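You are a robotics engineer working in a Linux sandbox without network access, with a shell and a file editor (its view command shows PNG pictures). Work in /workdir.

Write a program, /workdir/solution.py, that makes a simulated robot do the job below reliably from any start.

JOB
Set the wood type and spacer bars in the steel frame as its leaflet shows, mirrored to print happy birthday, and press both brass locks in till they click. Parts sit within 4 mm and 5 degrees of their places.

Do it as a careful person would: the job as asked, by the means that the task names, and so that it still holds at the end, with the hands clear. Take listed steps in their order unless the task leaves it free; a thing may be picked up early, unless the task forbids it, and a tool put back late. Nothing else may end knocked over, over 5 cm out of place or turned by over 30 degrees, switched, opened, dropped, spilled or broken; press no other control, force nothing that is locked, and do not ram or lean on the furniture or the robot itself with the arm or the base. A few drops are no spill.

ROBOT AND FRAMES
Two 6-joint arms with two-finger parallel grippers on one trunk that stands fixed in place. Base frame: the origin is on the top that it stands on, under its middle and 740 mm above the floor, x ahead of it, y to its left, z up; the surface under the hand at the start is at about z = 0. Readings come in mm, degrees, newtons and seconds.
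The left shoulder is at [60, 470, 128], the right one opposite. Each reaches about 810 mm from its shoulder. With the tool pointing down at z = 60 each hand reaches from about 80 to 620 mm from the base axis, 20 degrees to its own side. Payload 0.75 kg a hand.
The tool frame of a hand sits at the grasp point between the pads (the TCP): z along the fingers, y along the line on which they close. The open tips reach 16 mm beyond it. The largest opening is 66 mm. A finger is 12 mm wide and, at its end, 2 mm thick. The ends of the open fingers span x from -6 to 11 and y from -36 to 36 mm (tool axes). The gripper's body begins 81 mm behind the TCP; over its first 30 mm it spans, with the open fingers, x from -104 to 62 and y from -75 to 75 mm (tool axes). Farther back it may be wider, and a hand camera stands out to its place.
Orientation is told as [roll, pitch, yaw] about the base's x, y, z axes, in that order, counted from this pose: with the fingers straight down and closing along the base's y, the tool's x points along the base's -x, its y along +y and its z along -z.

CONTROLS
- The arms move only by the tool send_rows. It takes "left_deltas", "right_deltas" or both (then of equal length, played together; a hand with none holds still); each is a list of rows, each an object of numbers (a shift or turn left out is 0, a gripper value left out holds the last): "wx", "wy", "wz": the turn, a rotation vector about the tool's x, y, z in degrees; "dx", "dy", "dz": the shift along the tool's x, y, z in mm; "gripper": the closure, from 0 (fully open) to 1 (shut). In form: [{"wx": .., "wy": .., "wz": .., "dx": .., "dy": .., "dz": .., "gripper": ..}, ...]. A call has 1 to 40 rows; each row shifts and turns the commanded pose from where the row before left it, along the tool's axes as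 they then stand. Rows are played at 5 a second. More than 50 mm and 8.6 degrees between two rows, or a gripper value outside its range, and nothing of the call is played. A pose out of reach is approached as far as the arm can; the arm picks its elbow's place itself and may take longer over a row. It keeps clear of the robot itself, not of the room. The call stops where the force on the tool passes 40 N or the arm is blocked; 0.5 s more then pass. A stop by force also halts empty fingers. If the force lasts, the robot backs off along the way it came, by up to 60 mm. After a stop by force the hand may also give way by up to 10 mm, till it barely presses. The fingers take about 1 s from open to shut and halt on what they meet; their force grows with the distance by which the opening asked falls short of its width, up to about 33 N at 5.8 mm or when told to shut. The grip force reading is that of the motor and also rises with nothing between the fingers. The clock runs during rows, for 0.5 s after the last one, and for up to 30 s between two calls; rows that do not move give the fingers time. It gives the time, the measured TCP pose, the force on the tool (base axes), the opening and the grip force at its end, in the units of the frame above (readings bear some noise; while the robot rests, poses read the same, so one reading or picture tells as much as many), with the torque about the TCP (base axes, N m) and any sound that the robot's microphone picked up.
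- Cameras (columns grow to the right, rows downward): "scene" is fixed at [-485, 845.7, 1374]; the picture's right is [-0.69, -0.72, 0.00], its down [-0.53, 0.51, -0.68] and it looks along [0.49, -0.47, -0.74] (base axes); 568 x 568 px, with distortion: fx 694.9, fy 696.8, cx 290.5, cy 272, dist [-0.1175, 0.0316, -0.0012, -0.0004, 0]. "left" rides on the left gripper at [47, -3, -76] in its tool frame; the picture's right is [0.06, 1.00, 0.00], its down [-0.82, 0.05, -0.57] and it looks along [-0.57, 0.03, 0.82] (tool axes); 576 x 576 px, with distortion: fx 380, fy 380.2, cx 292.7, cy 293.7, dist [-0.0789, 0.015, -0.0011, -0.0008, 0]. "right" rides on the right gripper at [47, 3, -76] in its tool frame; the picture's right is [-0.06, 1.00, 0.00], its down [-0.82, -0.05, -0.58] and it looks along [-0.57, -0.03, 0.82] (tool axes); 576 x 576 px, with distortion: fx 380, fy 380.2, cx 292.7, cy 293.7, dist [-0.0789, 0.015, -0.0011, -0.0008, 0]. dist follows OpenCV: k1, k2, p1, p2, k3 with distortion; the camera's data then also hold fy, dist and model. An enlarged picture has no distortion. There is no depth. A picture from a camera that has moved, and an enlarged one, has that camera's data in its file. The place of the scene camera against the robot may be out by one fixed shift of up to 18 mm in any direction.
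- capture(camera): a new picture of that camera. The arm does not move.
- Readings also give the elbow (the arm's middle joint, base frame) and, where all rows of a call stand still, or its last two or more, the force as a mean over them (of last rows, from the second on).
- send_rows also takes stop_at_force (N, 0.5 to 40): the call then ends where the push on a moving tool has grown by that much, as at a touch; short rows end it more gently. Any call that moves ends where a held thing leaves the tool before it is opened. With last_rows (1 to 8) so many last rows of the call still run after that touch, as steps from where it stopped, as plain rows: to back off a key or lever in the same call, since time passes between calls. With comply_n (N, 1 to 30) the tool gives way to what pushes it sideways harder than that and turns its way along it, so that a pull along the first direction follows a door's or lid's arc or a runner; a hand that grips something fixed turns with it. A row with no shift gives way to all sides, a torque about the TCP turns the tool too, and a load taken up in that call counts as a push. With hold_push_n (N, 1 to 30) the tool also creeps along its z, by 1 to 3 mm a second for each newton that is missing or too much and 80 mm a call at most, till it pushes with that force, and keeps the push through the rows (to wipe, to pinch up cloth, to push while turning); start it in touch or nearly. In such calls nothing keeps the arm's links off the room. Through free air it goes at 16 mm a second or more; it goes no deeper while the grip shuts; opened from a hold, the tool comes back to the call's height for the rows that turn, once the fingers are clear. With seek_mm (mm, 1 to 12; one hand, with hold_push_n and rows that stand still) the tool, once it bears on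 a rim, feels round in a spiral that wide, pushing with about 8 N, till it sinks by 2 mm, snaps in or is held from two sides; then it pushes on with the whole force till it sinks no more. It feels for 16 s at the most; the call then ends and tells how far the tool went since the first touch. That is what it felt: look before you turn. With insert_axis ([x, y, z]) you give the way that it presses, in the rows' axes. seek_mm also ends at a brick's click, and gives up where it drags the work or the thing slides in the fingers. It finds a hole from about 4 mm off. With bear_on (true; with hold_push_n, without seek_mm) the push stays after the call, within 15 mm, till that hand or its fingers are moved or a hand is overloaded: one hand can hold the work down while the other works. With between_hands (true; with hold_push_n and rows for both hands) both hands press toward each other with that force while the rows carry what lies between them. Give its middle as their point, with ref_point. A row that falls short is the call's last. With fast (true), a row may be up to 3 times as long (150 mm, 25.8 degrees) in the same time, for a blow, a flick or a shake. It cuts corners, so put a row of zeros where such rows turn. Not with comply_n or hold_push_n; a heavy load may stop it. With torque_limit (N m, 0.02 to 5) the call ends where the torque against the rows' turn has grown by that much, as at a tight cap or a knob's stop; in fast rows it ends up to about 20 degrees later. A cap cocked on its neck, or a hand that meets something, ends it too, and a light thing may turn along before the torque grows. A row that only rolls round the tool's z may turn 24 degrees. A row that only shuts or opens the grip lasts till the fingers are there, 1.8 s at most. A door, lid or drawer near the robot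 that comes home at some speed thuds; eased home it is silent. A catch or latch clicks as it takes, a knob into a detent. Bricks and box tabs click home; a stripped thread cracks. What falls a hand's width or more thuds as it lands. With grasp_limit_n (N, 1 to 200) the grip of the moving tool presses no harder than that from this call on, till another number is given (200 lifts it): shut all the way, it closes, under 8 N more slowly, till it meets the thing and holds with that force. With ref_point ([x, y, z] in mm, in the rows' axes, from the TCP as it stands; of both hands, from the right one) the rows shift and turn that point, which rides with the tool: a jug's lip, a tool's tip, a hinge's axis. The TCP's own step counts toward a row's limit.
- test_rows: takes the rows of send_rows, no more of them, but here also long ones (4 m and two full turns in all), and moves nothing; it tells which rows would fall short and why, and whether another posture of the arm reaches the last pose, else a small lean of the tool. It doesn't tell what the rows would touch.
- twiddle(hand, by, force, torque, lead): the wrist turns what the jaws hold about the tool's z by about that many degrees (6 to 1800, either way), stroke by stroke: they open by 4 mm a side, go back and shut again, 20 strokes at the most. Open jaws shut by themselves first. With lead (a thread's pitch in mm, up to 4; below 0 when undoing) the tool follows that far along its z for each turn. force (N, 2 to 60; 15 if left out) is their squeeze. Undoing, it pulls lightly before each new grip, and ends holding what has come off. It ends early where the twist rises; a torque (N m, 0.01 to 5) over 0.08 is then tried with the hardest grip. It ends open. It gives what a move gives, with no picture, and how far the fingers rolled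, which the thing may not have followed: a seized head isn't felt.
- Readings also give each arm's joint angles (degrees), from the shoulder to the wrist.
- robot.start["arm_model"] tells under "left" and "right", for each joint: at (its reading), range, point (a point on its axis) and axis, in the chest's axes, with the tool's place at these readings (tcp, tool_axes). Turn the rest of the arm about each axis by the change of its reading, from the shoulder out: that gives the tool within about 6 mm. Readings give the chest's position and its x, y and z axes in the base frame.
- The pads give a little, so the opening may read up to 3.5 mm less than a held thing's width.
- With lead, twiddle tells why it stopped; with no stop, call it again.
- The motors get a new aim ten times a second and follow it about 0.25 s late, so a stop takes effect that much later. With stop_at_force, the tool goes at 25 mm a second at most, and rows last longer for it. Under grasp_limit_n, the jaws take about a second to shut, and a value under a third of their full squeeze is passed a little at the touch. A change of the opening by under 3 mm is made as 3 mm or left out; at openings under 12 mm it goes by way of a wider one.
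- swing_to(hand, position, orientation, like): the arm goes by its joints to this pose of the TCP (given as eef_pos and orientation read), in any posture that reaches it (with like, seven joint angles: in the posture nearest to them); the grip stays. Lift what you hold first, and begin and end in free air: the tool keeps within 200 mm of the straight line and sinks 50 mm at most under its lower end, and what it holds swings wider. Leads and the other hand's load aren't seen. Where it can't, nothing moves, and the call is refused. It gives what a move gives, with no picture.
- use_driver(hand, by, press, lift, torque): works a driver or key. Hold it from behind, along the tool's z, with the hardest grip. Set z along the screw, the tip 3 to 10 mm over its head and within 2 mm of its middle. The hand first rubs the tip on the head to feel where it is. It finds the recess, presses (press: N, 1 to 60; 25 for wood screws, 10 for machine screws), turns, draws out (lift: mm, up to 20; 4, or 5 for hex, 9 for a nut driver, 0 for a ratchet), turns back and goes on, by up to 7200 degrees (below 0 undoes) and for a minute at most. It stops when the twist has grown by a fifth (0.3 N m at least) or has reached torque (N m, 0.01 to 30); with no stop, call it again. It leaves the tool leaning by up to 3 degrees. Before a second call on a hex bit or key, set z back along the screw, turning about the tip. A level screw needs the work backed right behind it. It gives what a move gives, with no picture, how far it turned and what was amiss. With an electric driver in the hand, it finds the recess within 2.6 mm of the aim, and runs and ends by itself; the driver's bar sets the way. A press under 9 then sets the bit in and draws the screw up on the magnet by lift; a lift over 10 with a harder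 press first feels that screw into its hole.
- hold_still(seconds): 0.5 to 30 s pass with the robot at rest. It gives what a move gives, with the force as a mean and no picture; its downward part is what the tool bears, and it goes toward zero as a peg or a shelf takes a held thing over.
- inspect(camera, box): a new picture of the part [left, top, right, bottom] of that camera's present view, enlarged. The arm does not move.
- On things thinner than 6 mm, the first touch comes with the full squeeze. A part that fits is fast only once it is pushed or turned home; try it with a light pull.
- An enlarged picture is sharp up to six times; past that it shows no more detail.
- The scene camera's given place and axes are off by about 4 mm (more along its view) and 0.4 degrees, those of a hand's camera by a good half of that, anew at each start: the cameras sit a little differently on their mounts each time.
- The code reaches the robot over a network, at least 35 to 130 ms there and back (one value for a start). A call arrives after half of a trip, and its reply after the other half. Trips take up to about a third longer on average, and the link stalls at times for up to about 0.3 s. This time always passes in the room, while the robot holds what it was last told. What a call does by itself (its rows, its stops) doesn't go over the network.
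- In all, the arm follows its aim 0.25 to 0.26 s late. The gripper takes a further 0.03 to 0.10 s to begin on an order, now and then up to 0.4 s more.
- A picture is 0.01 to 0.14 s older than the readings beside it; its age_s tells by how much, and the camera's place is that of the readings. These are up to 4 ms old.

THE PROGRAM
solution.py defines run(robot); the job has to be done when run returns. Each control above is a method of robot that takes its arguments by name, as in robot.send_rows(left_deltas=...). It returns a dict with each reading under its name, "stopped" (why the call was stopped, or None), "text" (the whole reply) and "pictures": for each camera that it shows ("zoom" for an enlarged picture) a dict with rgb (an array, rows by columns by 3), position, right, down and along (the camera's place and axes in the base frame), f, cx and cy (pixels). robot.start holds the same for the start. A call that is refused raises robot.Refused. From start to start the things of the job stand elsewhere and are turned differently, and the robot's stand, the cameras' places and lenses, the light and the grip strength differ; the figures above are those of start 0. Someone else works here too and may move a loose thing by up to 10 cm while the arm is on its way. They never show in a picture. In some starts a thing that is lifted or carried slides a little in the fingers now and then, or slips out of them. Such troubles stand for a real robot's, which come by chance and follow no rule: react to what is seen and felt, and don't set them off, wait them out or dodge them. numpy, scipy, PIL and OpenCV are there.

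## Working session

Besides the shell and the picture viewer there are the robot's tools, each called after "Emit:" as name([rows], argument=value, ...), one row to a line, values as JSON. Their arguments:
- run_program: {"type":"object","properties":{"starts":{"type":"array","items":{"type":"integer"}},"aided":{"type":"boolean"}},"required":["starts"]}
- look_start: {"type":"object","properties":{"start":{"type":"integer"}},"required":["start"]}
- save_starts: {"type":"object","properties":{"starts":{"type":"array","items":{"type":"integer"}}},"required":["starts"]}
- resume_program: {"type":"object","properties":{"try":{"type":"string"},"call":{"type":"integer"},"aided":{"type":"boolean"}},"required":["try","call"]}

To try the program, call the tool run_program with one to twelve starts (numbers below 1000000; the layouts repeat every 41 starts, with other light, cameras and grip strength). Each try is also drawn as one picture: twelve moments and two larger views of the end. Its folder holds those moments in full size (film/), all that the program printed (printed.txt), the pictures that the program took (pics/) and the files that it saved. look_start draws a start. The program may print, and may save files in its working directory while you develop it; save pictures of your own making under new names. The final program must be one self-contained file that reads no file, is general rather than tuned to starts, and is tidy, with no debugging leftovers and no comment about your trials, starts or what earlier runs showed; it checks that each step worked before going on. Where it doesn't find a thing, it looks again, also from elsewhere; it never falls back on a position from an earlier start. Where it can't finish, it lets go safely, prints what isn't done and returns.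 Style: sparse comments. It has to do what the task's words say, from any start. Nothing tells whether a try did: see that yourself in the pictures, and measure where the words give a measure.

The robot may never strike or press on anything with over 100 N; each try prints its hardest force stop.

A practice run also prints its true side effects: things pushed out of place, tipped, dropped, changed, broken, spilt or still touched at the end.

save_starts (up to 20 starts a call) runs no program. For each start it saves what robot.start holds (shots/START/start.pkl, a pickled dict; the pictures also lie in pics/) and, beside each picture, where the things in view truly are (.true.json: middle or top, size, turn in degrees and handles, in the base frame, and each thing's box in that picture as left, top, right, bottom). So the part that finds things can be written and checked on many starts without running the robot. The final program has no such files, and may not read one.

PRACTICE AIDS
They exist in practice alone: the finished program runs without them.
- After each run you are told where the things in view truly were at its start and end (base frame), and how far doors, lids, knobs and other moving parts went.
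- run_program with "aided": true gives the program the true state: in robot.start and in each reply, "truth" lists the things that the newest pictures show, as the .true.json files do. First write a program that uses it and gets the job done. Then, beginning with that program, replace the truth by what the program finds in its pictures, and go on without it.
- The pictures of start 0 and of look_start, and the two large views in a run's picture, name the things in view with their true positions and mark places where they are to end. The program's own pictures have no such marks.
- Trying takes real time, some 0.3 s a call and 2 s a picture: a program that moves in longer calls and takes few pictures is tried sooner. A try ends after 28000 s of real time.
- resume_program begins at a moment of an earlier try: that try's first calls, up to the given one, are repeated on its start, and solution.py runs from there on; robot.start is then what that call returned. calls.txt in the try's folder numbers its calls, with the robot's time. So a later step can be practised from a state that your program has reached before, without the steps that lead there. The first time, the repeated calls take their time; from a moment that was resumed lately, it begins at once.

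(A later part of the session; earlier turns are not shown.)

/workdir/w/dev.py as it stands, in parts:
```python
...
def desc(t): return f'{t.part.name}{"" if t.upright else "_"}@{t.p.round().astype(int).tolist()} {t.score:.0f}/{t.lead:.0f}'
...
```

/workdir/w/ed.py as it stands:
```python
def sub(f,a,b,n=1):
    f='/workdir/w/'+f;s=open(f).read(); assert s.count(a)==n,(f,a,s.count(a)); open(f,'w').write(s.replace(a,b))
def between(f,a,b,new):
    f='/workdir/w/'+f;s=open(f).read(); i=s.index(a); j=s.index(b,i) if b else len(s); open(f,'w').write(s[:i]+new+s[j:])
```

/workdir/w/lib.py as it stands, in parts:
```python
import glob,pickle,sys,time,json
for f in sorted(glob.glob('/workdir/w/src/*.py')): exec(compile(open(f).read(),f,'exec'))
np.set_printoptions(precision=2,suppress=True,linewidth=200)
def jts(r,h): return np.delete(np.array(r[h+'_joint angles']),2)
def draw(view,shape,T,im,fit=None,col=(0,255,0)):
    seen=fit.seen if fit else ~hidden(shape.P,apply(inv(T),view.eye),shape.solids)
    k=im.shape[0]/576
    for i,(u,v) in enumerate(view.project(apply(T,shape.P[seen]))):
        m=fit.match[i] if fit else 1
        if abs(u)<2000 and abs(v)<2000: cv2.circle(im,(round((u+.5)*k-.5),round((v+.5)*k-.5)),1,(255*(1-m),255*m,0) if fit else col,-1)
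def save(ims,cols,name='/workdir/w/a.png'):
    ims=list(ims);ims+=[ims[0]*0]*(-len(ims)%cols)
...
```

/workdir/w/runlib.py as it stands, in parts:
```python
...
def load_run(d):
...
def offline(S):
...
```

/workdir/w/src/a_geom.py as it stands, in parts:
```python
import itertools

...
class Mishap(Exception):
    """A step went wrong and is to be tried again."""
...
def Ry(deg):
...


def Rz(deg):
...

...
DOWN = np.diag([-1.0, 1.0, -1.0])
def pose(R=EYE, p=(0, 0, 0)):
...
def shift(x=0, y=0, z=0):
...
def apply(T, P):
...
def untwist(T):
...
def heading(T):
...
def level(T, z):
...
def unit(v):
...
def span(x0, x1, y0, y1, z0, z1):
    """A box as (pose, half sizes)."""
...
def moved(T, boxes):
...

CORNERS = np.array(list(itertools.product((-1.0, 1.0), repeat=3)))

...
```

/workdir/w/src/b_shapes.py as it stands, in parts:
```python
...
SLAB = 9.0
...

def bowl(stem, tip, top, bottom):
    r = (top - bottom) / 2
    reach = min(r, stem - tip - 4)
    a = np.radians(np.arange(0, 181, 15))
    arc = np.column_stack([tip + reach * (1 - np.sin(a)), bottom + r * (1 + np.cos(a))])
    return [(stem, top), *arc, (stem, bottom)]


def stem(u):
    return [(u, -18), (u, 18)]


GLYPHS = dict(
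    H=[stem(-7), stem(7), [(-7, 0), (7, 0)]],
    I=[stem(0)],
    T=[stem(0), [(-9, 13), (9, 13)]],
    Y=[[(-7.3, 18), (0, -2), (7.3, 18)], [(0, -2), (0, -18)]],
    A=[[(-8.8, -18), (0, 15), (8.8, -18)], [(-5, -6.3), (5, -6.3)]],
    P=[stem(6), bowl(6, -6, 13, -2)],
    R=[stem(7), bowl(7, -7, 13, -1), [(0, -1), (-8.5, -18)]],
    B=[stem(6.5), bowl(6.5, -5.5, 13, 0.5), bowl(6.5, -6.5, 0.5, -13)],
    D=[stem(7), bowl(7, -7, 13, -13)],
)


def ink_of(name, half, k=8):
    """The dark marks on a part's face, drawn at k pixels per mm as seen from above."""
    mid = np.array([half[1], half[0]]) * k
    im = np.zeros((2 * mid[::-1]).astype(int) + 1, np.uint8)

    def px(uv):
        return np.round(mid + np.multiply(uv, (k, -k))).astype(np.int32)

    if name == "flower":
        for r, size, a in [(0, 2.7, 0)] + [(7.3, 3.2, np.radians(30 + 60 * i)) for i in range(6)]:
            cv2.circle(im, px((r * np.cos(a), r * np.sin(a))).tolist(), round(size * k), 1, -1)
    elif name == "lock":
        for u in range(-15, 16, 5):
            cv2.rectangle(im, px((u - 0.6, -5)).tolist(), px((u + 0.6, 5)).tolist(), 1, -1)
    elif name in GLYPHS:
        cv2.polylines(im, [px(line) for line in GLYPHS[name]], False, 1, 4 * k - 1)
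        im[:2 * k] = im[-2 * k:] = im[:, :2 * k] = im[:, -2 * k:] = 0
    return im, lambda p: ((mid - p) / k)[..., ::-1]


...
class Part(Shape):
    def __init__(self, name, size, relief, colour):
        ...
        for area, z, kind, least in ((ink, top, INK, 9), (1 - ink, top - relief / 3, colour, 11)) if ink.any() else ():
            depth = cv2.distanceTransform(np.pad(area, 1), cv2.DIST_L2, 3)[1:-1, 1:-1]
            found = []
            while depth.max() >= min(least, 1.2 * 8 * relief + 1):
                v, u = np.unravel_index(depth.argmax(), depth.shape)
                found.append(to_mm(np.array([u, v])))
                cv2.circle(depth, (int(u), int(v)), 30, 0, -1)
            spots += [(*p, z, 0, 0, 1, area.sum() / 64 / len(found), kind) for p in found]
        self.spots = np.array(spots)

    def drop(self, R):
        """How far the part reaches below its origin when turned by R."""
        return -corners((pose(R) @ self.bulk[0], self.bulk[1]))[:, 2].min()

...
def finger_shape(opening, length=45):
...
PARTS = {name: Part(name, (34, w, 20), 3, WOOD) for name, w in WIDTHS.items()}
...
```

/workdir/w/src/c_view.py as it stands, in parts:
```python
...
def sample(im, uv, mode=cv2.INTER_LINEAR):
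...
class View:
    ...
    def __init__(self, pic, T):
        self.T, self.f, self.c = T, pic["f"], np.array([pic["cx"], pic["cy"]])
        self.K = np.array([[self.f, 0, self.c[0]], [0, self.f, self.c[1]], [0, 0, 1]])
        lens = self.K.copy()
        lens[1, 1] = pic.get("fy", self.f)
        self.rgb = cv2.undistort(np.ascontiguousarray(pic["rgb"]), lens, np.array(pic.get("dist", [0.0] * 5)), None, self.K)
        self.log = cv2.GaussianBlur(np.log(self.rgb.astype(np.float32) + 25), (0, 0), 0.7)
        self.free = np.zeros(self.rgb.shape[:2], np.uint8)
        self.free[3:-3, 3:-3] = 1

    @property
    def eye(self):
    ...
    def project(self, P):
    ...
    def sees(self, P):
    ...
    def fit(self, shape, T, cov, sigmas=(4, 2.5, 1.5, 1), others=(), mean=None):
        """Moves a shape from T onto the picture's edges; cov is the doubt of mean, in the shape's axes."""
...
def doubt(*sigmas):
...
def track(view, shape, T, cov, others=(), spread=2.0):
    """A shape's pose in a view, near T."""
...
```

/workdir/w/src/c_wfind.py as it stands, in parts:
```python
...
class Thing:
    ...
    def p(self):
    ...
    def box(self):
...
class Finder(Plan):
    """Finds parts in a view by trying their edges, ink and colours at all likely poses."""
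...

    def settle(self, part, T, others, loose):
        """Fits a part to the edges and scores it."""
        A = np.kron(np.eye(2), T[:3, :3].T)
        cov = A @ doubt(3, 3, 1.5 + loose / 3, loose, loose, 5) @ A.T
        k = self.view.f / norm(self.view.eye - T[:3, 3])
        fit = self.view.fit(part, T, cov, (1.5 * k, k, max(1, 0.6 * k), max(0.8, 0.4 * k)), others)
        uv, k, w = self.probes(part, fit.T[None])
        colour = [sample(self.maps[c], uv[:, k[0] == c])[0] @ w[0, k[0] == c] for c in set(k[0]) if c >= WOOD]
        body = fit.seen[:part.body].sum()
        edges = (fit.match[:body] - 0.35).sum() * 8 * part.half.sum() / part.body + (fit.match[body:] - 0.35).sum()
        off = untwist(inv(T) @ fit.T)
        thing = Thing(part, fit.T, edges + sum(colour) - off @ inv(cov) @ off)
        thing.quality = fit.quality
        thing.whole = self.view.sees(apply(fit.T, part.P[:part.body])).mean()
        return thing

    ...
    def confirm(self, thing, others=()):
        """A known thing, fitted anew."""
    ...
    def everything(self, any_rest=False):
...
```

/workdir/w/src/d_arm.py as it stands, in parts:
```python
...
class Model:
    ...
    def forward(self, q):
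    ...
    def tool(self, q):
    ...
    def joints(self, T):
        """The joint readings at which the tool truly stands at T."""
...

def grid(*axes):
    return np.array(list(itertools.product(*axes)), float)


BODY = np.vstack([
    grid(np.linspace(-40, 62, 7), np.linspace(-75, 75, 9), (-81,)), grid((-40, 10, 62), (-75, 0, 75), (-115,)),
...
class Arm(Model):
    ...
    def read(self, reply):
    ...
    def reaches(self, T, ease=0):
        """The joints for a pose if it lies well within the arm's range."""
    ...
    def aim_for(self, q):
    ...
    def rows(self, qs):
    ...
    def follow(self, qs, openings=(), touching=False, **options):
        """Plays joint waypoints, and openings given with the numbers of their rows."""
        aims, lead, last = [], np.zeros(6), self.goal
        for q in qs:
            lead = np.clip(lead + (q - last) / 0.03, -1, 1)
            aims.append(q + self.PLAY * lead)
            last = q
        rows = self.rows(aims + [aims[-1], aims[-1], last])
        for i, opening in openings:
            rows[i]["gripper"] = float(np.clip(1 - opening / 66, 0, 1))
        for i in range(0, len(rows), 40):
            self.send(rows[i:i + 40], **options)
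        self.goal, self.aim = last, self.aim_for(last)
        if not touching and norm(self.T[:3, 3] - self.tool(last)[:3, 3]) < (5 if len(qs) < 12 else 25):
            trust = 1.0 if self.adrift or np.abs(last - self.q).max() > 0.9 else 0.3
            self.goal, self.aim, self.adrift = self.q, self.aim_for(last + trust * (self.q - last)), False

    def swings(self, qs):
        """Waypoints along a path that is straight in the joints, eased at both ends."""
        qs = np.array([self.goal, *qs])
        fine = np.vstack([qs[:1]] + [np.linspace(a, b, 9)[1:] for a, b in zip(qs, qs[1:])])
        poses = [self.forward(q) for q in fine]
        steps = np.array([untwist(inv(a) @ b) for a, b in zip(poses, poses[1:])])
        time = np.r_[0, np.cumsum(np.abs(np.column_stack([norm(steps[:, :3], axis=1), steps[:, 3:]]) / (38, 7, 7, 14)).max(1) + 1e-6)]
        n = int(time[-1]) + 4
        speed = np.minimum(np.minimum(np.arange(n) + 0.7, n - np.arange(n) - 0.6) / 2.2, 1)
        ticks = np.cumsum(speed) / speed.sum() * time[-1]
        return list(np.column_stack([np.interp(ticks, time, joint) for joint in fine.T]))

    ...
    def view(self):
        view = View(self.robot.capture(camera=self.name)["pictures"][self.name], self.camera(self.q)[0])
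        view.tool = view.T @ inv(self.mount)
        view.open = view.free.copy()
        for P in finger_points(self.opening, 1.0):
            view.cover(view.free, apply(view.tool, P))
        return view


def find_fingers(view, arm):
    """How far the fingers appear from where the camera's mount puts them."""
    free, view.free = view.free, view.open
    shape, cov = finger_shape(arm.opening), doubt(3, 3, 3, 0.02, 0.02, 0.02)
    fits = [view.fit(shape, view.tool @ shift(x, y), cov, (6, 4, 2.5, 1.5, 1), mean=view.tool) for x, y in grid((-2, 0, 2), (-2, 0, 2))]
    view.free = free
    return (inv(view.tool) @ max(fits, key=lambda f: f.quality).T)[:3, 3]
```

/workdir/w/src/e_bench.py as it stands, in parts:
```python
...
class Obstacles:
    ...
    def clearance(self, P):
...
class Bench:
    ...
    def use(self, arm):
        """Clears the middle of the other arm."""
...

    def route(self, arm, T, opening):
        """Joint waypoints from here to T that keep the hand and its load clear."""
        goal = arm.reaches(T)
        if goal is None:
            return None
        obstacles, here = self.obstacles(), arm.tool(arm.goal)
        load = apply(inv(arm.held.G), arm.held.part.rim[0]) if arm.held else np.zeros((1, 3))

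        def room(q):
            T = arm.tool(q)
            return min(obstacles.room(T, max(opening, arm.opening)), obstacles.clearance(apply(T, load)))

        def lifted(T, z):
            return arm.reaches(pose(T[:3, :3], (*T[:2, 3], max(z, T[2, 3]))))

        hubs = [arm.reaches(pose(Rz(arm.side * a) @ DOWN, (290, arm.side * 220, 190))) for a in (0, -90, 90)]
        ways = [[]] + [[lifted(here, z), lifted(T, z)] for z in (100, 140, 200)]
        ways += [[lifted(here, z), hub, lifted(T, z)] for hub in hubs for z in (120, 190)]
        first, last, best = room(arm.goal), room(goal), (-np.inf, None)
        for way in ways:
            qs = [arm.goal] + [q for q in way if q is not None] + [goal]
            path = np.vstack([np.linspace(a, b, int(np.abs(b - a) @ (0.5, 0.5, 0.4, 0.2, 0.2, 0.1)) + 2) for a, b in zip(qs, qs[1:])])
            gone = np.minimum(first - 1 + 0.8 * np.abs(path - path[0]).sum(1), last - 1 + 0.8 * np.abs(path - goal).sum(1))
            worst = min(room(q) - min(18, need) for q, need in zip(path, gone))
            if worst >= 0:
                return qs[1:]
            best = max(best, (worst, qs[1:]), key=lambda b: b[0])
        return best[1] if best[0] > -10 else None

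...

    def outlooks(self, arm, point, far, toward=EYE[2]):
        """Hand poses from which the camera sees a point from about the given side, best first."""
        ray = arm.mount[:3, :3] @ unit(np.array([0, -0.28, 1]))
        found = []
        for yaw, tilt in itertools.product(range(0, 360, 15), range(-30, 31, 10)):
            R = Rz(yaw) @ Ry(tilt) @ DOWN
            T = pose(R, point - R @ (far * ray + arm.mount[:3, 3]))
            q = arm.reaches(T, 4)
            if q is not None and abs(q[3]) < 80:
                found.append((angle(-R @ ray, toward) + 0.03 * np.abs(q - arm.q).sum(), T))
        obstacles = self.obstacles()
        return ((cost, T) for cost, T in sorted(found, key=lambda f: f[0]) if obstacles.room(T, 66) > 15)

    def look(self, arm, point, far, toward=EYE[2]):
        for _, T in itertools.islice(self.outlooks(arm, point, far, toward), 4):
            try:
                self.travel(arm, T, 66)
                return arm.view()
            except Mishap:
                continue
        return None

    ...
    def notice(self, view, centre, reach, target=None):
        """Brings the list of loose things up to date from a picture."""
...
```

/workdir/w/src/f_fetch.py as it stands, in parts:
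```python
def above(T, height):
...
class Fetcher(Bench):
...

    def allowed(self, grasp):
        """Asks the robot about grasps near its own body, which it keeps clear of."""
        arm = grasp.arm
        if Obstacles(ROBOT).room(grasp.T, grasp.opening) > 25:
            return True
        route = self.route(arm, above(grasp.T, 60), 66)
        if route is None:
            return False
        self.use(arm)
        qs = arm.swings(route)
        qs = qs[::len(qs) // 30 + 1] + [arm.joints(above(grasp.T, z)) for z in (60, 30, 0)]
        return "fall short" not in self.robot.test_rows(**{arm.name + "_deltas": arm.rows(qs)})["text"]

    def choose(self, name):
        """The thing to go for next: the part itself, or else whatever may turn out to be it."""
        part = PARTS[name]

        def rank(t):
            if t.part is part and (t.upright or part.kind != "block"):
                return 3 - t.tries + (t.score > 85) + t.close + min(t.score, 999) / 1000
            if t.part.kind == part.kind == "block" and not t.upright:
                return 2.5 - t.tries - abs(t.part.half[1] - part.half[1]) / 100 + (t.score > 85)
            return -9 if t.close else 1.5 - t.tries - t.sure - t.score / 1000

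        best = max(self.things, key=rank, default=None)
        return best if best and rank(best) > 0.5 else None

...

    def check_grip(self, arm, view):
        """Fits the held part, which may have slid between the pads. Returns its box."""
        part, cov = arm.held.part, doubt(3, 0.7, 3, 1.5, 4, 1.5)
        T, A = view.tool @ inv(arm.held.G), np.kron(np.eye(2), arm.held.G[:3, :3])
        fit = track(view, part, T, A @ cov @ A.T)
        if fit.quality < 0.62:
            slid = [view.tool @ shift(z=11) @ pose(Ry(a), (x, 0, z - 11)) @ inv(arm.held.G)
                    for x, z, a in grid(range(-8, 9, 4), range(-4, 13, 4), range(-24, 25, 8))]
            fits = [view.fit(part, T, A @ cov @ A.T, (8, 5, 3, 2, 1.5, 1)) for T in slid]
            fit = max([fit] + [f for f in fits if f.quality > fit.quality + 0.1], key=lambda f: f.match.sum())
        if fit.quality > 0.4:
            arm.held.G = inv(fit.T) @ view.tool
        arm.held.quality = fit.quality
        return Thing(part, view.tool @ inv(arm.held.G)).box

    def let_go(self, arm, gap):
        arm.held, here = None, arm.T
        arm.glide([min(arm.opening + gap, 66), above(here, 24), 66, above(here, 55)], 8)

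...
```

Emit:
run_program(starts=[0], aided=true)

```text
start 0: the program ran to its end; ended at 41 s after 24 calls; force stops 0; side effects: none; picture: runs/016_start0/film.png
truly, at the start (base frame, mm): steel type frame middle [325.0, 0.0, 17.0], turned -90.0 degrees; flower block middle [470.0, -24.0, 21.0], turned 157.0 degrees; letter h block middle [214.0, -128.0, 21.0], turned -82.0 degrees; letter a block middle [279.0, 426.0, 12.0], turned -93.0 degrees; letter p block middle [479.0, -337.0, 21.0], turned 104.0 degrees; letter p block middle [295.0, -131.0, 21.0], turned 142.0 degrees; letter y block middle [196.0, -232.0, 21.0], turned 42.0 degrees; flower block middle [482.0, 107.0, 21.0], turned -151.0 degrees; letter b block middle [247.0, -213.0, 21.0], turned -87.0 degrees; letter i block middle [330.0, 380.0, 21.0], turned -34.0 degrees; letter r block middle [439.0, -222.0, 21.0], turned 151.0 degrees; letter t block middle [155.0, 201.0, 12.0], turned -92.0 degrees; letter h block middle [493.0, 41.0, 21.0], turned 61.0 degrees; letter d block middle [136.0, 304.0, 12.0], turned -80.0 degrees; letter a block middle [124.0, -134.0, 12.0], turned 67.0 degrees; letter y block middle [378.0, 390.0, 21.0], turned 46.0 degrees
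truly, at the end (base frame, mm): steel type frame middle [325.0, 0.0, 17.0], turned -90.0 degrees; flower block middle [470.0, -24.0, 21.0], turned 157.0 degrees; letter h block middle [214.0, -128.0, 21.0], turned -82.0 degrees; letter a block middle [279.0, 426.0, 12.0], turned -93.0 degrees; letter p block middle [479.0, -337.0, 21.0], turned 104.0 degrees; letter p block middle [295.0, -131.0, 21.0], turned 142.0 degrees; letter y block middle [196.0, -232.0, 21.0], turned 42.0 degrees; flower block middle [482.0, 107.0, 21.0], turned -151.0 degrees; letter b block middle [247.0, -213.0, 21.0], turned -87.0 degrees; letter i block middle [330.0, 380.0, 21.0], turned -34.0 degrees; letter r block middle [439.0, -222.0, 21.0], turned 151.0 degrees; letter t block middle [155.0, 201.0, 12.0], turned -92.0 degrees; letter h block middle [493.0, 41.0, 21.0], turned 61.0 degrees; letter d block middle [136.0, 304.0, 12.0], turned -80.0 degrees; letter a block middle [124.0, -134.0, 12.0], turned 67.0 degrees; letter y block middle [378.0, 390.0, 21.0], turned 46.0 degrees
pos', 'right_orientation', 'right_wrist_force', 'right_torque', 'right_opening', 'right_grip_force', 'right_joint angles', 'right_elbow', "left joints allow a turn about the tool's z of", 'chest position', 'chest axes', 'truth', 'pictures']
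b 16 err [-11.8 -14.8   9.8   0.3   5.  -11.7] stopped None 
 TEST left hand would fall short: row 8, 9, 10, 11, 12, 13, 14 (row 8: the arm would meet the robot's body; short by 5.0 mm and 0.0 degrees; no clear posture reaches the last pose from here; it does with the tool turned by [-17.0, 25.0, 0.0] degrees about the base axes) 
 TEXT t: 9.2
 
 still [-11.4 -14.8   9.6   0.3   5.1 -11.4]
c 16 err [ 0.3  0.5 -0.5 -0.3  0.4  0.3] stopped None 
 TEST every row is in reach 
 TEXT t: 14.8
 
a 8 err [ 0.5 -0.1 -0.2 -0.   0.2  0.3] stopped None 
 TEST every row is in reach 
 TEXT t: 17.7
 ['stopped', 'text', 't', 'left_eef_pos', 'left_orientation', 'left_wrist_force', 'left_torque', 'left_opening', 'left_grip_force', 'left_joint angles', 'left_elbow', 'right_eef_pos', 'right_orientation', 'right_wrist_force', 'right_torque', 'right_opening', 'right_grip_force', 'right_joint angles', 'right_elbow', "left joints allow a turn about the tool's z of", 'chest position', 'chest axes', 'truth', 'pictures']
b 8 err [-11.7 -16.9  11.6  -0.    5.1 -11.8] stopped None 
 TEST left hand would fall short: row 4, 5, 6, 7, 8 (row 4: the arm would meet the robot's body; short by 12.0 mm and 0.0 degrees; no clear posture reaches the last pose from here; it does with the tool turned by [-17.0, 25.0, 0.0] degrees about the base axes) 
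 TEXT t: 19.1
 
 still [-11.5 -16.7  10.9  -0.1   5.4 -11.7]
c 8 err [ 0.8  0.6 -0.9 -0.1  0.1  0.6] stopped None 
 TEST every row is in reach 
 TEXT t: 23.1
 
d 11 err [ 5.  -1.1 -2.2  0.9  1.2  4.5] stopped None 
 TEST left hand would fall short: row 10, 11 (row 10: the arm would meet the robot's body; short by 10.0 mm and 2.0 degrees; no clear posture reaches the last pose from here) 
 TEXT t: 25.8
 
 still [ 4.8 -1.  -2.1  0.8  1.7  4.4]
e 10 err [-0.9 -0.3 -0.4  0.4  0.  -1.1] stopped None 
 TEST every row is in reach 
 TEXT t: 30.2
 
d 22 err [ 4.   0.2 -2.4 -0.2  0.8  4.1] stopped None 
 TEST left hand would fall short: row 20 (row 20: the arm would meet the robot's body; short by 10.0 mm and 2.0 degrees; no clear posture reaches the last pose from here) 
 TEXT t: 34.6
 
 still [ 4.   0.2 -2.4 -0.2  1.1  4.1]
e 20 err [-0.7 -0.7 -0.1  0.4  0.1 -0.5] stopped None 
 TEST every row is in reach 
 TEXT t: 41.0
```

```bash
cd /workdir/w; cat > t_glyph.py <<'E'
exec(open('/workdir/w/runlib.py').read())
import copy
want={'013':{89:'flower',114:'H',133:'A',156:'P',202:'Y'},'014':{278:'B',296:'I',312:'R',328:'T'},'015':{361:'D'}}
ims=[];K=11
for r,ns in want.items():
    V,M=load_run(f'/workdir/runs/{r}_start0')
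    for n,name in ns.items():
        v=V[n];job=offline(v.state);p=PARTS[name]
        th=min((t for t in job.things if t.part.name==name),key=lambda t:norm(t.p-v.eye))
        body=copy.copy(p);body.P=p.P[:p.body];body.D=p.D[:p.body]
        T=Finder(v,th.p,80,job.rests_at).confirm(th).T
        T=level(T,(SLAB if T[2,3]>15 else 0)+10)
        f=v.fit(body,T,doubt(2,2,1,.3,.3,2),(3,2,1.5,1,1));T=f.T;print(name,f.quality,untwist(T))
        U,W=np.meshgrid((np.arange(32*K)-16*K)/K,(19*K-np.arange(38*K))/K)
        for z in(13,):
            P=np.dstack([W,-U,np.full_like(U,z)]);im=sample(v.rgb,v.project(apply(T,P)),cv2.INTER_CUBIC)
            im=(255*(im/max(im.max(),1))**.6).astype(np.uint8)
            for q in p.P[p.body:]: cv2.circle(im,(round(16*K-q[1]*K),round(19*K-q[0]*K)),2,(0,255,0),-1)
            for q in p.P[:p.body]:
                if q[2]>9.9:
                    e=apply(inv(T),v.eye);q=e+(q-e)*(z-e[2])/(q[2]-e[2]);cv2.circle(im,(round(16*K-q[1]*K),round(19*K-q[0]*K)),1,(0,0,255),-1)
            ims.append(im)
save(ims,5)
E
python3 t_glyph.py
```

```text
flower 0.6716829247044119 [468.8  -27.48  20.24   0.02   0.01  66.37]
H 0.5238018426534068 [ 212.96 -126.84   19.09    0.      0.      7.93]
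A 0.8261823799691446 [ 123.97 -134.6     9.63    0.      0.02  156.84]
P 0.7578883716046874 [ 293.73 -131.84   19.84    0.02    0.   -127.98]
Y 0.6499667325268685 [380.51 387.51  19.99  -0.     0.   135.9 ]
B 0.7959957279757695 [ 246.18 -215.22   20.17   -0.     -0.      2.6 ]
I 0.8335521377426962 [332.33 376.86  19.72   0.09   0.04  55.76]
R 0.728475166009444 [ 438.26 -222.62   18.59    0.01   -0.01 -119.35]
T 0.7705903890890178 [155.36 201.2    9.78   0.    -0.01  -2.45]
D 0.6872333901654121 [137.9  305.06   9.91   0.14  -0.01  10.22]
```

View /workdir/w/a.png

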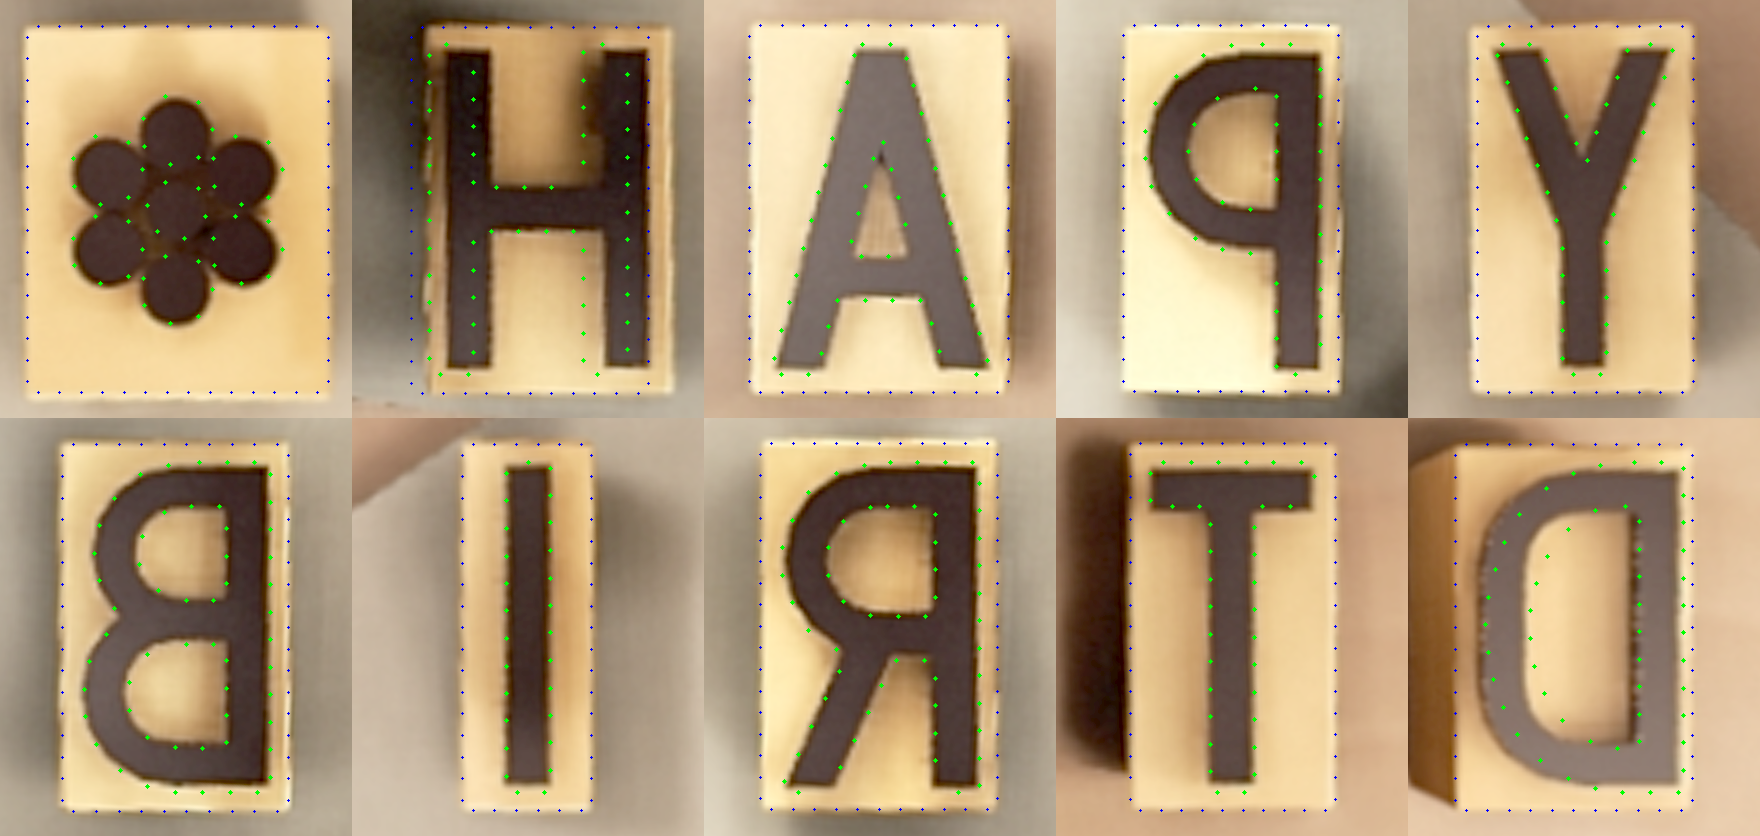

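```bash
cd /workdir/w; python3 - <<'E'
from ed import *
f='src/b_shapes.py'
between(f,'def bowl(','def stem(','''def bowl(stem, tip, top, bottom):
    r = min((top - bottom) / 2, 8.5)
    a = np.radians(np.arange(0, 181, 12))
    arc = np.column_stack([tip + r * (1 - np.sin(a)), np.where(a < np.pi / 2, top - r, bottom + r) + r * np.cos(a)])
    return [(stem, top), *arc, (stem, bottom)]


''')
between(f,'GLYPHS = dict(','def ink_of','''GLYPHS = dict(
    H=[stem(-7.1), stem(7.1), [(-7, 0), (7, 0)]],
    I=[stem(0)],
    T=[stem(0), [(-9, 12.6), (9, 12.6)]],
    Y=[[(-7, 18), (0, -2), (7, 18)], [(0, -2), (0, -18)]],
    A=[[(-8.5, -18), (0, 16), (8.5, -18)], [(-5, -6.2), (5, -6.2)]],
    P=[stem(6), bowl(6, -5.7, 12.6, -1.6)],
    R=[stem(7), bowl(7, -6.7, 12.6, -0.5), [(-0.3, -0.5), (-7.7, -18)]],
    B=[stem(6.5), bowl(6.5, -5.5, 12.6, 0.6), bowl(6.5, -6.5, 0.6, -12.6)],
    D=[stem(7), bowl(7, -7, 12.6, -12.6)],
)


''')
sub(f,"(7.3, 3.2, np","(7.1, 3.15, np")
sub(f,"False, 1, 4 * k - 1)\n        im[:2 * k] = im[-2 * k:] =","False, 1, round(3.7 * k))\n        im[:5 * k // 2] = im[-5 * k // 2:] =")
sub(f,"        self.spots = np.array(spots)\n","""        self.spots = np.array(spots)
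        uv = grid(*(np.arange(12, n - 8, 10) for n in ink.shape[::-1])).astype(int)
        self.pattern = cv2.blur(ink.astype(np.float32), (7, 7))[uv[:, 1], uv[:, 0]]
        self.face = np.column_stack([to_mm(uv), np.full(len(uv), top)])
""")
sub('src/d_arm.py','''def grid(*axes):
    return np.array(list(itertools.product(*axes)), float)


''','')
sub('src/a_geom.py','CORNERS = np.array(list(itertools.product((-1.0, 1.0), repeat=3)))','''def grid(*axes):
    return np.array(list(itertools.product(*axes)), float)


CORNERS = grid(*[(-1, 1)] * 3)''')
f='src/c_wfind.py'
sub(f,'''        thing = Thing(part, fit.T, edges + sum(colour) - off @ inv(cov) @ off)
''','''        thing = Thing(part, fit.T, edges + sum(colour) + self.likeness(part, fit.T) - off @ inv(cov) @ off)
''')
sub(f,'''    def settle(self, part''','''    def likeness(self, part, T):
        """How well a block's face shows its mark."""
        facing = unit(self.view.eye - T[:3, 3]) @ T[:3, 2]
        P = apply(T, part.face)
        seen = self.view.sees(P)
        if part.kind != "block" or facing < 0.25 or seen.mean() < 0.3:
            return 0
        ink = sample(self.view.log, self.view.project(P[seen])[None])[0] @ (-2, 0, 1)
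        a, b = ink - ink.mean(), part.pattern[seen] - part.pattern[seen].mean()
        return 150 * facing * seen.mean() * (unit(a) @ unit(b) - 0.6)

    def settle(self, part''')
f='src/e_bench.py'
between(f,'    def route(self','    def outlooks','''    def routes(self, arm, T, opening):
        """Lists of joint waypoints from here to T that keep the hand and its load clear."""
        goal = arm.reaches(T)
        if goal is None:
            return
        obstacles, here = self.obstacles(), arm.tool(arm.goal)
        load = apply(inv(arm.held.G), arm.held.part.rim[0]) if arm.held else np.zeros((1, 3))

        def room(q):
            T = arm.tool(q)
            return min(obstacles.room(T, max(opening, arm.opening)), obstacles.clearance(apply(T, load)))

        def lifted(T, z):
            return arm.reaches(pose(T[:3, :3], (*T[:2, 3], max(z, T[2, 3]))))

        hubs = [arm.reaches(pose(Rz(arm.side * a) @ DOWN, (300, arm.side * 230, z))) for z in (120, 190) for a in (0, -90, 90)]
        ways = [[]] + [[lifted(here, z), lifted(T, z)] for z in (100, 140, 200)]
        ways += [[lifted(here, z), hub, lifted(T, z)] for z in (110, 190) for hub in hubs]
        first, last, tight = room(arm.goal), room(goal), []
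        for way in ways:
            qs = [arm.goal] + [q for q in way if q is not None] + [goal]
            path = np.vstack([np.linspace(a, b, int(np.abs(b - a) @ (0.5, 0.5, 0.4, 0.2, 0.2, 0.1)) + 2) for a, b in zip(qs, qs[1:])])
            gone = np.minimum(first - 1 + 0.8 * np.abs(path - path[0]).sum(1), last - 1 + 0.8 * np.abs(path - goal).sum(1))
            worst = min(room(q) - min(18, need) for q, need in zip(path, gone))
            if worst >= 0:
                yield arm.swings(qs[1:])
            elif worst > -10:
                tight.append((-worst, qs[1:]))
        for _, qs in sorted(tight, key=lambda t: t[0]):
            yield arm.swings(qs)

    def route(self, arm, T, opening, onward=()):
        """The first route that the robot, which keeps clear of itself, would not cut short."""
        for qs in itertools.islice(self.routes(arm, T, opening), 8):
            whole = qs[::len(qs) // 30 + 1] + qs[-1:] + [arm.joints(T) for T in onward]
            P = np.array([arm.forward(q)[:3, 3] for q in whole])
            if P[:, 0].min() > 190 and norm(P[:, :2] - arm.shoulder[:2], axis=1).min() > 215:
                return qs
            text = self.robot.test_rows(**{arm.name + "_deltas": arm.rows(whole)})["text"]
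            if "fall short" not in text:
                return qs
            if "no clear posture" in text:
                break
        return None

    def travel(self, arm, T, opening=None):
        self.use(arm)
        qs = self.route(arm, T, opening or 0)
        if qs is None:
            raise Mishap("no clear way for the arm")
        arm.follow(qs, [] if opening is None else [(0, opening)], fast=True)
        if norm(arm.T[:3, 3] - T[:3, 3]) > 20:
            raise Mishap("the arm did not get through")

''')
sub(f,"itertools.islice(self.outlooks(arm, point, far, toward), 4)","itertools.islice(self.outlooks(arm, point, far, toward), 0, 60, 3)")
between('src/f_fetch.py','    def allowed','    def choose','''    def allowed(self, grasp):
        """Asks the robot about grasps near its own body."""
        arm, p = grasp.arm, grasp.T[:3, 3]
        if p[0] > 190 and norm(p[:2] - arm.shoulder[:2]) > 215:
            return True
        self.use(arm)
        return self.route(arm, above(grasp.T, 60), 66, [above(grasp.T, z) for z in (30, 0)]) is not None

''')
between('src/d_arm.py',"        if not touching and norm(self.T","    def swings",'''        off = norm(self.T[:3, 3] - self.tool(last)[:3, 3])
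        if off > 25 or not touching and (off < 5 or options.get("fast")):
            trust = 1.0 if self.adrift or np.abs(last - self.q).max() > 0.9 else 0.3
            self.goal, self.aim, self.adrift = self.q, self.aim_for(last + trust * (self.q - last)), False

''')
E
python3 t_glyph.py; cat > x1.py <<'E'
exec(open('/workdir/w/runlib.py').read())
for r in ('013','014','015'):
    V,M=load_run(f'/workdir/runs/{r}_start0')
    for n,v in V.items():
        job=offline(v.state)
        if job.slab is None: continue
        h=[a for a in job.arms if a.held]
        if h:
            G=h[0].held.G.copy();job.check_grip(h[0],v);print(n,'held',h[0].held.part.name,apply(G,(3.8,0,11)),apply(h[0].held.G,(3.8,0,11)),round(h[0].held.quality,2));continue
        p=apply(v.tool,(0,0,70));th=min(job.things,key=lambda t:norm(t.p-p))
        if norm(th.p-p)<45: print(n,desc(th),[desc(t) for t in job.notice(v,th.p,100,th)])
E
python3 x1.py
```

```text
flower 0.6729393631607324 [468.79 -27.48  20.25   0.02   0.01  66.36]
H 0.641778332666832 [ 213.14 -128.2    18.95    0.     -0.      7.92]
A 0.8261003391333743 [ 123.97 -134.6     9.63   -0.      0.02  156.84]
P 0.7581578413263738 [ 293.73 -131.84   19.84    0.02    0.   -127.96]
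Y 0.6490982048468082 [380.51 387.52  19.99  -0.     0.   135.88]
B 0.7961879294415423 [ 246.17 -215.22   20.16   -0.     -0.      2.58]
I 0.8335213198741088 [332.33 376.86  19.72   0.09   0.04  55.76]
R 0.7411224776322298 [ 438.15 -222.78   19.23    0.02   -0.   -119.26]
T 0.7701294117188225 [155.36 201.2    9.78   0.    -0.01  -2.45]
D 0.6873998227339694 [137.89 305.06   9.91   0.14  -0.01  10.22]
53 bar@[373, 244, 16] 649/260 ['bar@[375, 245, 16] 408/163']
63 held bar [ 0.  30.   4.5] [ 0.11 31.04  3.16] 0.81
89 flower@[469, -25, 19] 213/85 ['flower@[469, -28, 22] 214/85']
101 held flower [0.  0.  4.5] [ 0.98 -0.39  1.47] 0.68
114 T@[217, -156, 19] 49/1 []
123 held H [0.  0.  4.5] [ 0.83 -1.34  3.79] 0.69
133 A@[123, -135, 10] 207/83 ['A@[124, -135, 10] 235/94']
141 held A [0.  0.  4.5] [0.8  0.93 3.55] 0.69
156 P@[295, -132, 19] 200/49 ['P@[294, -132, 20] 215/86', 'lock_@[375, -125, 13] 259/4']
166 held P [0.  0.  4.5] [ 0.72 -0.29  2.95] 0.79
179 P@[478, -339, 20] 158/22 ['P@[479, -337, 19] 46/18']
188 held P [0.  0.  4.5] [0.7  0.27 3.41] 0.78
202 Y@[379, 386, 20] 173/65 ['Y@[380, 387, 21] 195/78']
212 held Y [0.  0.  4.5] [ 0.54 -1.    0.14] 0.7
227 flower@[481, 103, 21] 195/78 ['flower@[482, 103, 22] 223/89']
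236 held flower [0.  0.  4.5] [0.12 0.41 4.49] 0.72
226 flower@[481, 103, 21] 195/78 ['flower@[482, 103, 22] 230/92']
234 held flower [0.  0.  4.5] [ 0.07 -1.69  3.2 ] 0.64
244 bar@[455, -292, 18] 600/240 ['bar@[454, -292, 16] 520/208']
248 bar@[502, 290, 17] 535/214 ['bar@[503, 290, 19] 394/158']
252 bar@[455, -292, 18] 600/240 ['bar@[458, -292, 15] 520/208']
259 held bar [  0.  -30.    4.5] [  0.9  -30.31   3.2 ] 0.74
278 B@[243, -215, 17] 152/61 ['B@[246, -215, 21] 244/98']
286 held B [0.  0.  4.5] [ 0.89 -0.55 -0.21] 0.81
296 I@[331, 379, 19] 138/55 ['bar@[327, 406, 7] 315/126', 'I@[332, 377, 20] 211/85']
302 held I [0.  0.  4.5] [ 0.   -0.89  0.71] 0.72
312 R@[437, -225, 17] 184/74 ['R@[438, -223, 19] 234/94']
319 held R [0.  0.  4.5] [0.85 0.46 2.96] 0.74
328 T@[155, 202, 10] 170/43 ['T@[155, 201, 10] 203/81']
334 held T [0.  0.  4.5] [0.39 0.84 1.59] 0.64
344 H@[492, 37, 20] 168/67 ['H@[492, 39, 19] 253/101']
344 H@[492, 37, 20] 168/67 ['H@[492, 39, 19] 253/101']
350 held H [0.  0.  4.5] [0.67 0.64 3.72] 0.7
361 D@[138, 304, 9] 174/49 ['D@[138, 305, 9] 194/76']
363 D@[138, 305, 8] 107/6 ['D@[138, 305, 9] 202/70']
365 flower_@[282, 422, 12] 180/29 ['A_@[282, 423, 12] 125/50']
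372 held A [0. 6. 0.] [-0.56  3.12 -0.04] 0.72
377 lock@[143, 524, 11] 44/8 []
379 A@[302, 183, 19] 100/0 ['A@[298, 185, 19] 214/86']
382 lock_@[343, -351, 17] 253/2 ['lock_@[343, -349, 16] 227/27']
```

```bash
cd /workdir/w; cat > x1.py <<'E'
exec(open('/workdir/w/runlib.py').read())
ims=[]
for r,ns in (('013',(212,101,179)),('014',(286,302,334))):
    V,M=load_run(f'/workdir/runs/{r}_start0')
    for n in ns:
        v=V[n];job=offline(v.state);h=[a for a in job.arms if a.held]
        im=cv2.resize(v.rgb,None,fx=3,fy=3,interpolation=cv2.INTER_CUBIC)
        if h:
            a=h[0];job.check_grip(a,v);T=v.tool@inv(a.held.G);f=v.fit(a.held.part,T,doubt(*[.01]*6),(1,));draw(v,a.held.part,T,im,f)
            im[cv2.resize(v.free,None,fx=3,fy=3)==0]//=2;im[cv2.resize(v.free,None,fx=3,fy=3)==0,2]+=60
        ims.append(im[400:950,580:1160])
save(ims,3)
E
python3 x1.py
```

```text
(no output)
```

View /workdir/w/a.png

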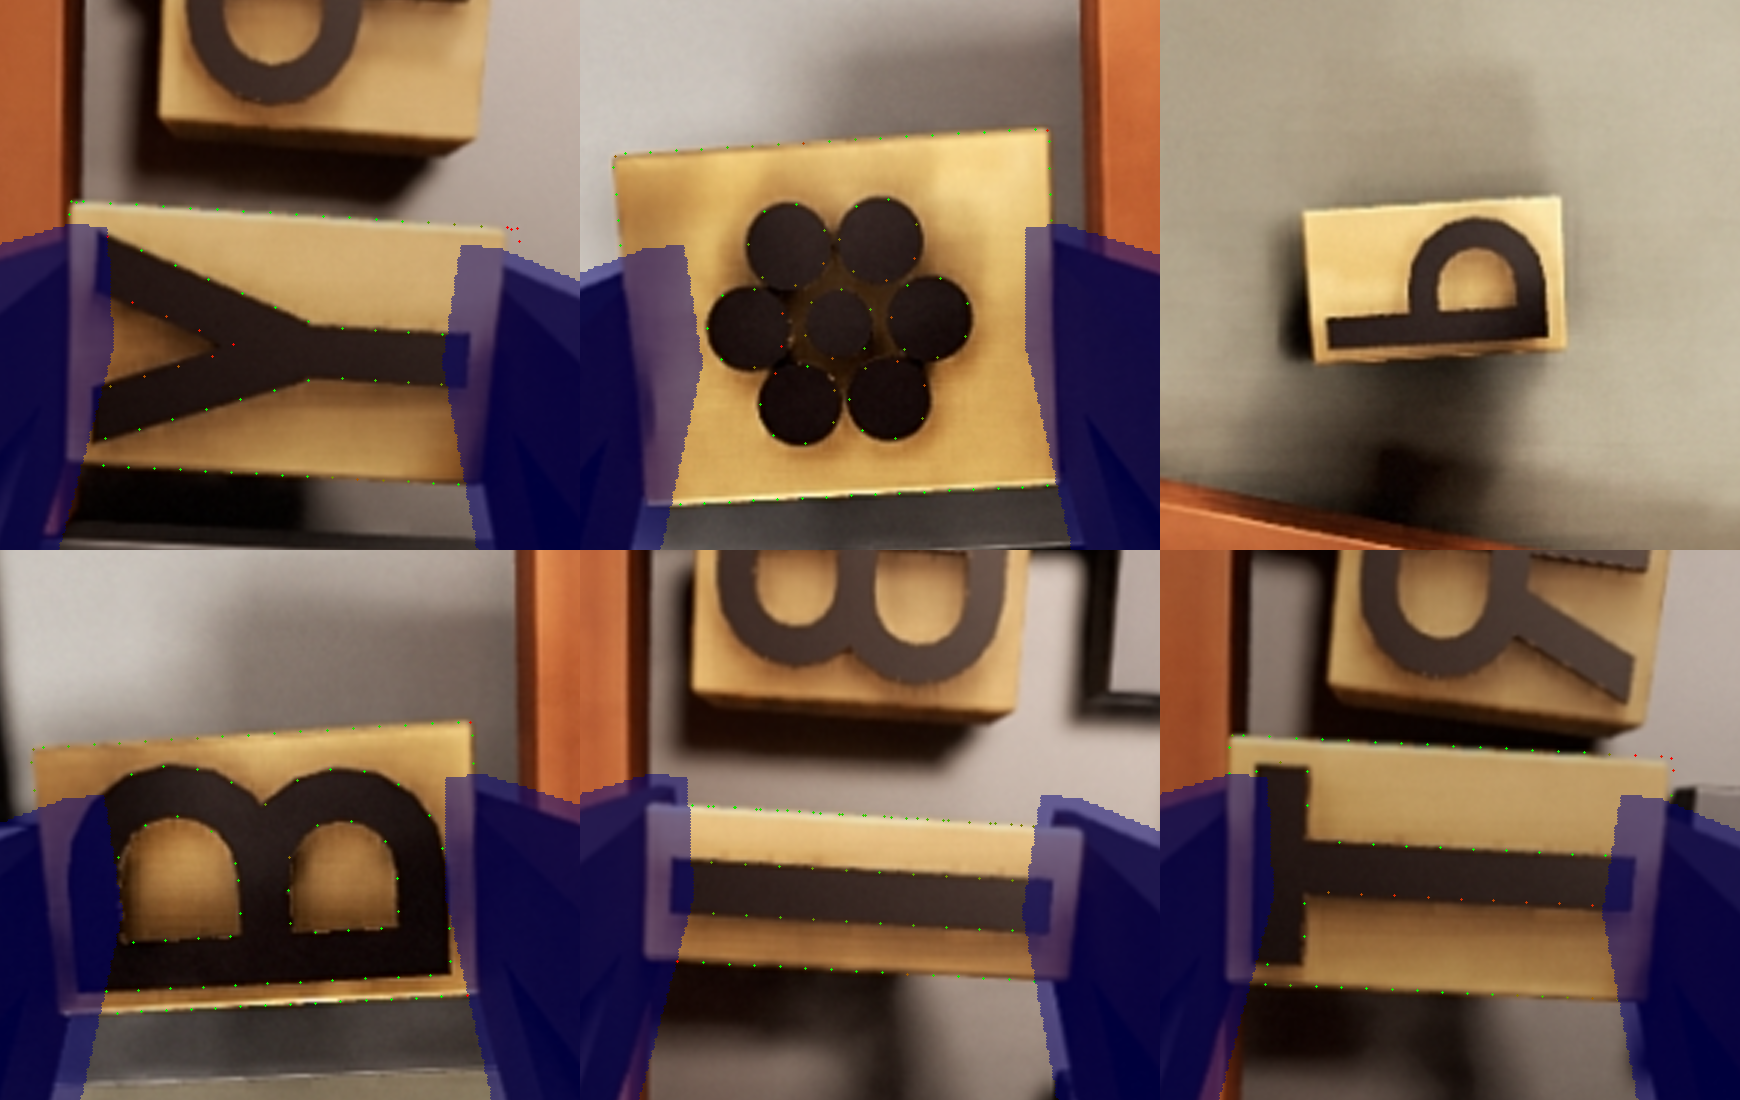

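```bash
cd /workdir/w; python3 - <<'E'
from ed import *
between('src/f_fetch.py','    def check_grip','    def let_go','''    def check_grip(self, arm, view):
        """Fits the held part, which may have slid between the pads. Returns its box."""
        part, A = arm.held.part, np.kron(np.eye(2), arm.held.G[:3, :3])
        cov = A @ doubt(3, 0.7, 3, 1.5, 4, 1.5) @ A.T
        pads = moved(view.tool, [span(-4, 12, s * (arm.opening / 2 + 1), s * (arm.opening / 2 + 9), -30, 16) for s in (-1, 1)])
        bare = view.unmasked()
        fit = track(bare, part, view.tool @ inv(arm.held.G), cov, pads)
        if fit.quality < 0.62:
            slid = [view.tool @ shift(z=11) @ pose(Ry(a), (x, 0, z - 11)) @ inv(arm.held.G)
                    for x, z, a in grid(range(-8, 9, 4), range(-4, 13, 4), range(-24, 25, 8))]
            fits = [bare.fit(part, T, cov, (8, 5, 3, 2, 1.5, 1), pads) for T in slid]
            fit = max([fit] + [f for f in fits if f.quality > fit.quality + 0.1], key=lambda f: f.match.sum())
        if fit.quality > 0.4:
            arm.held.G = inv(fit.T) @ view.tool
        arm.held.quality = fit.quality
        return Thing(part, view.tool @ inv(arm.held.G)).box

''')
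sub('src/c_view.py','''        self.free = np.zeros(self.rgb.shape[:2], np.uint8)
        self.free[3:-3, 3:-3] = 1
''','''        self.free = self.all()

    def all(self):
        return np.pad(np.ones(np.subtract(self.rgb.shape[:2], 6), np.uint8), 3)

    def unmasked(self):
        view = copy.copy(self)
        view.free = self.all()
        return view
''')
sub('src/a_geom.py','import itertools','import copy\nimport itertools')
sub('src/d_arm.py',"        view.open = view.free.copy()\n","")
between('src/d_arm.py',"    free, view.free = view.free, view.open",None,'''    view, shape, cov = view.unmasked(), finger_shape(arm.opening), doubt(3, 3, 3, 0.02, 0.02, 0.02)
    fits = [view.fit(shape, view.tool @ shift(x, y), cov, (6, 4, 2.5, 1.5, 1), mean=view.tool) for x, y in grid((-2, 0, 2), (-2, 0, 2))]
    return (inv(view.tool) @ max(fits, key=lambda f: f.quality).T)[:3, 3]
''')
E
cat > x1.py <<'E'
exec(open('/workdir/w/runlib.py').read())
for r in ('013','014','015'):
    V,M=load_run(f'/workdir/runs/{r}_start0')
    for n,v in V.items():
        job=offline(v.state)
        if job.slab is None: continue
        h=[a for a in job.arms if a.held]
        if h:
            G=h[0].held.G.copy();job.check_grip(h[0],v);print(n,'held',h[0].held.part.name,apply(G,(3.8,0,11)),apply(h[0].held.G,(3.8,0,11)),round(h[0].held.quality,2));continue
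    if r=='013':
        v=V[179];job=offline(v.state);th=min(job.things,key=lambda t:norm(t.p-v.eye))
        f=Finder(v,th.p,100,job.rests_at);s=f.settle
        def g(*a): t=s(*a);print('   ',desc(t),round(t.quality,2),round(f.likeness(t.part,t.T)),round(heading(t.T)));return t
        f.settle=g;print(desc(f.confirm(th)));print([desc(t) for t in f.everything(True)])
E
python3 x1.py
```

```text
63 held bar [ 0.  30.   4.5] [ 0.11 30.92  3.3 ] 0.78
101 held flower [0.  0.  4.5] [ 0.99 -0.41  1.71] 0.73
123 held H [0.  0.  4.5] [ 0.81 -1.36  4.16] 0.73
141 held A [0.  0.  4.5] [0.99 0.9  3.48] 0.74
166 held P [0.  0.  4.5] [ 0.73 -0.41  3.44] 0.77
188 held P [0.  0.  4.5] [ 0.83 -0.03  5.  ] 0.74
212 held Y [0.  0.  4.5] [ 0.61 -0.96  0.24] 0.72
236 held flower [0.  0.  4.5] [0.1  0.43 4.64] 0.75
    P@[479, -338, 20] 216/0 0.8 55 -166
P@[479, -338, 20] 216/0
    bar@[533, -417, 7] -28/0 0.06 0 82
    bar@[523, -415, 17] -16/0 0.06 0 82
    bar@[456, -291, 16] 514/0 0.88 0 89
    B@[473, -333, 20] -19/0 0.23 -16 93
    P@[479, -337, 19] 46/0 0.36 5 -152
    H@[488, -330, 19] -56/0 0.21 -53 100
    B@[472, -333, 20] -20/0 0.24 -18 91
    R@[480, -333, 19] -28/0 0.2 -38 -136
    B@[475, -333, 20] -16/0 0.28 -27 -95
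    H@[488, -330, 18] -53/0 0.22 -54 101
    I_@[440, -223, 16] 19/0 0.41 0 -119
    I_@[440, -223, 15] -8/0 0.38 -19 61
    A_@[440, -223, 21] -48/0 0.3 -52 61
    B_@[440, -222, 19] 27/0 0.44 -25 60
    flower_@[435, -222, 25] -89/0 0.2 -57 -21
    D_@[440, -223, 21] 26/0 0.45 -24 61
    flower_@[433, -227, 26] 1/0 0.31 0 61
    B@[431, -225, 20] -11/0 0.33 -16 -29
    flower_@[430, -225, 23] 8/0 0.33 0 152
    B_@[430, -225, 20] 17/0 0.37 0 151
    B_@[430, -225, 20] 15/0 0.36 0 -28
    H_@[430, -225, 19] -23/0 0.29 -27 -30
    I_@[426, -223, 15] -4/0 0.28 0 151
    A_@[430, -225, 22] -5/0 0.29 0 150
    B_@[479, -339, 19] 3/0 0.35 0 -163
    B_@[479, -339, 20] 17/0 0.45 0 -166
    B_@[479, -339, 19] 2/0 0.32 0 17
    B_@[479, -339, 20] 18/0 0.46 0 14
    R_@[479, -339, 19] -3/0 0.35 0 -164
    D_@[479, -339, 20] -1/0 0.37 0 -164
    H_@[479, -339, 19] -5/0 0.34 0 -164
['bar@[456, -291, 16] 514/206', 'P@[479, -337, 19] 46/18']
234 held flower [0.  0.  4.5] [ 0.12 -1.72  3.6 ] 0.73
259 held bar [  0.  -30.    4.5] [  0.89 -30.31   3.14] 0.76
286 held B [0.  0.  4.5] [ 0.83 -0.58  0.14] 0.85
302 held I [0.  0.  4.5] [ 0.33 -0.88  0.82] 0.78
319 held R [0.  0.  4.5] [0.92 0.38 2.65] 0.77
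334 held T [0.  0.  4.5] [0.14 0.63 2.16] 0.71
350 held H [0.  0.  4.5] [0.85 0.65 3.86] 0.75
372 held A [0. 6. 0.] [-0.53  3.09 -0.04] 0.74
```

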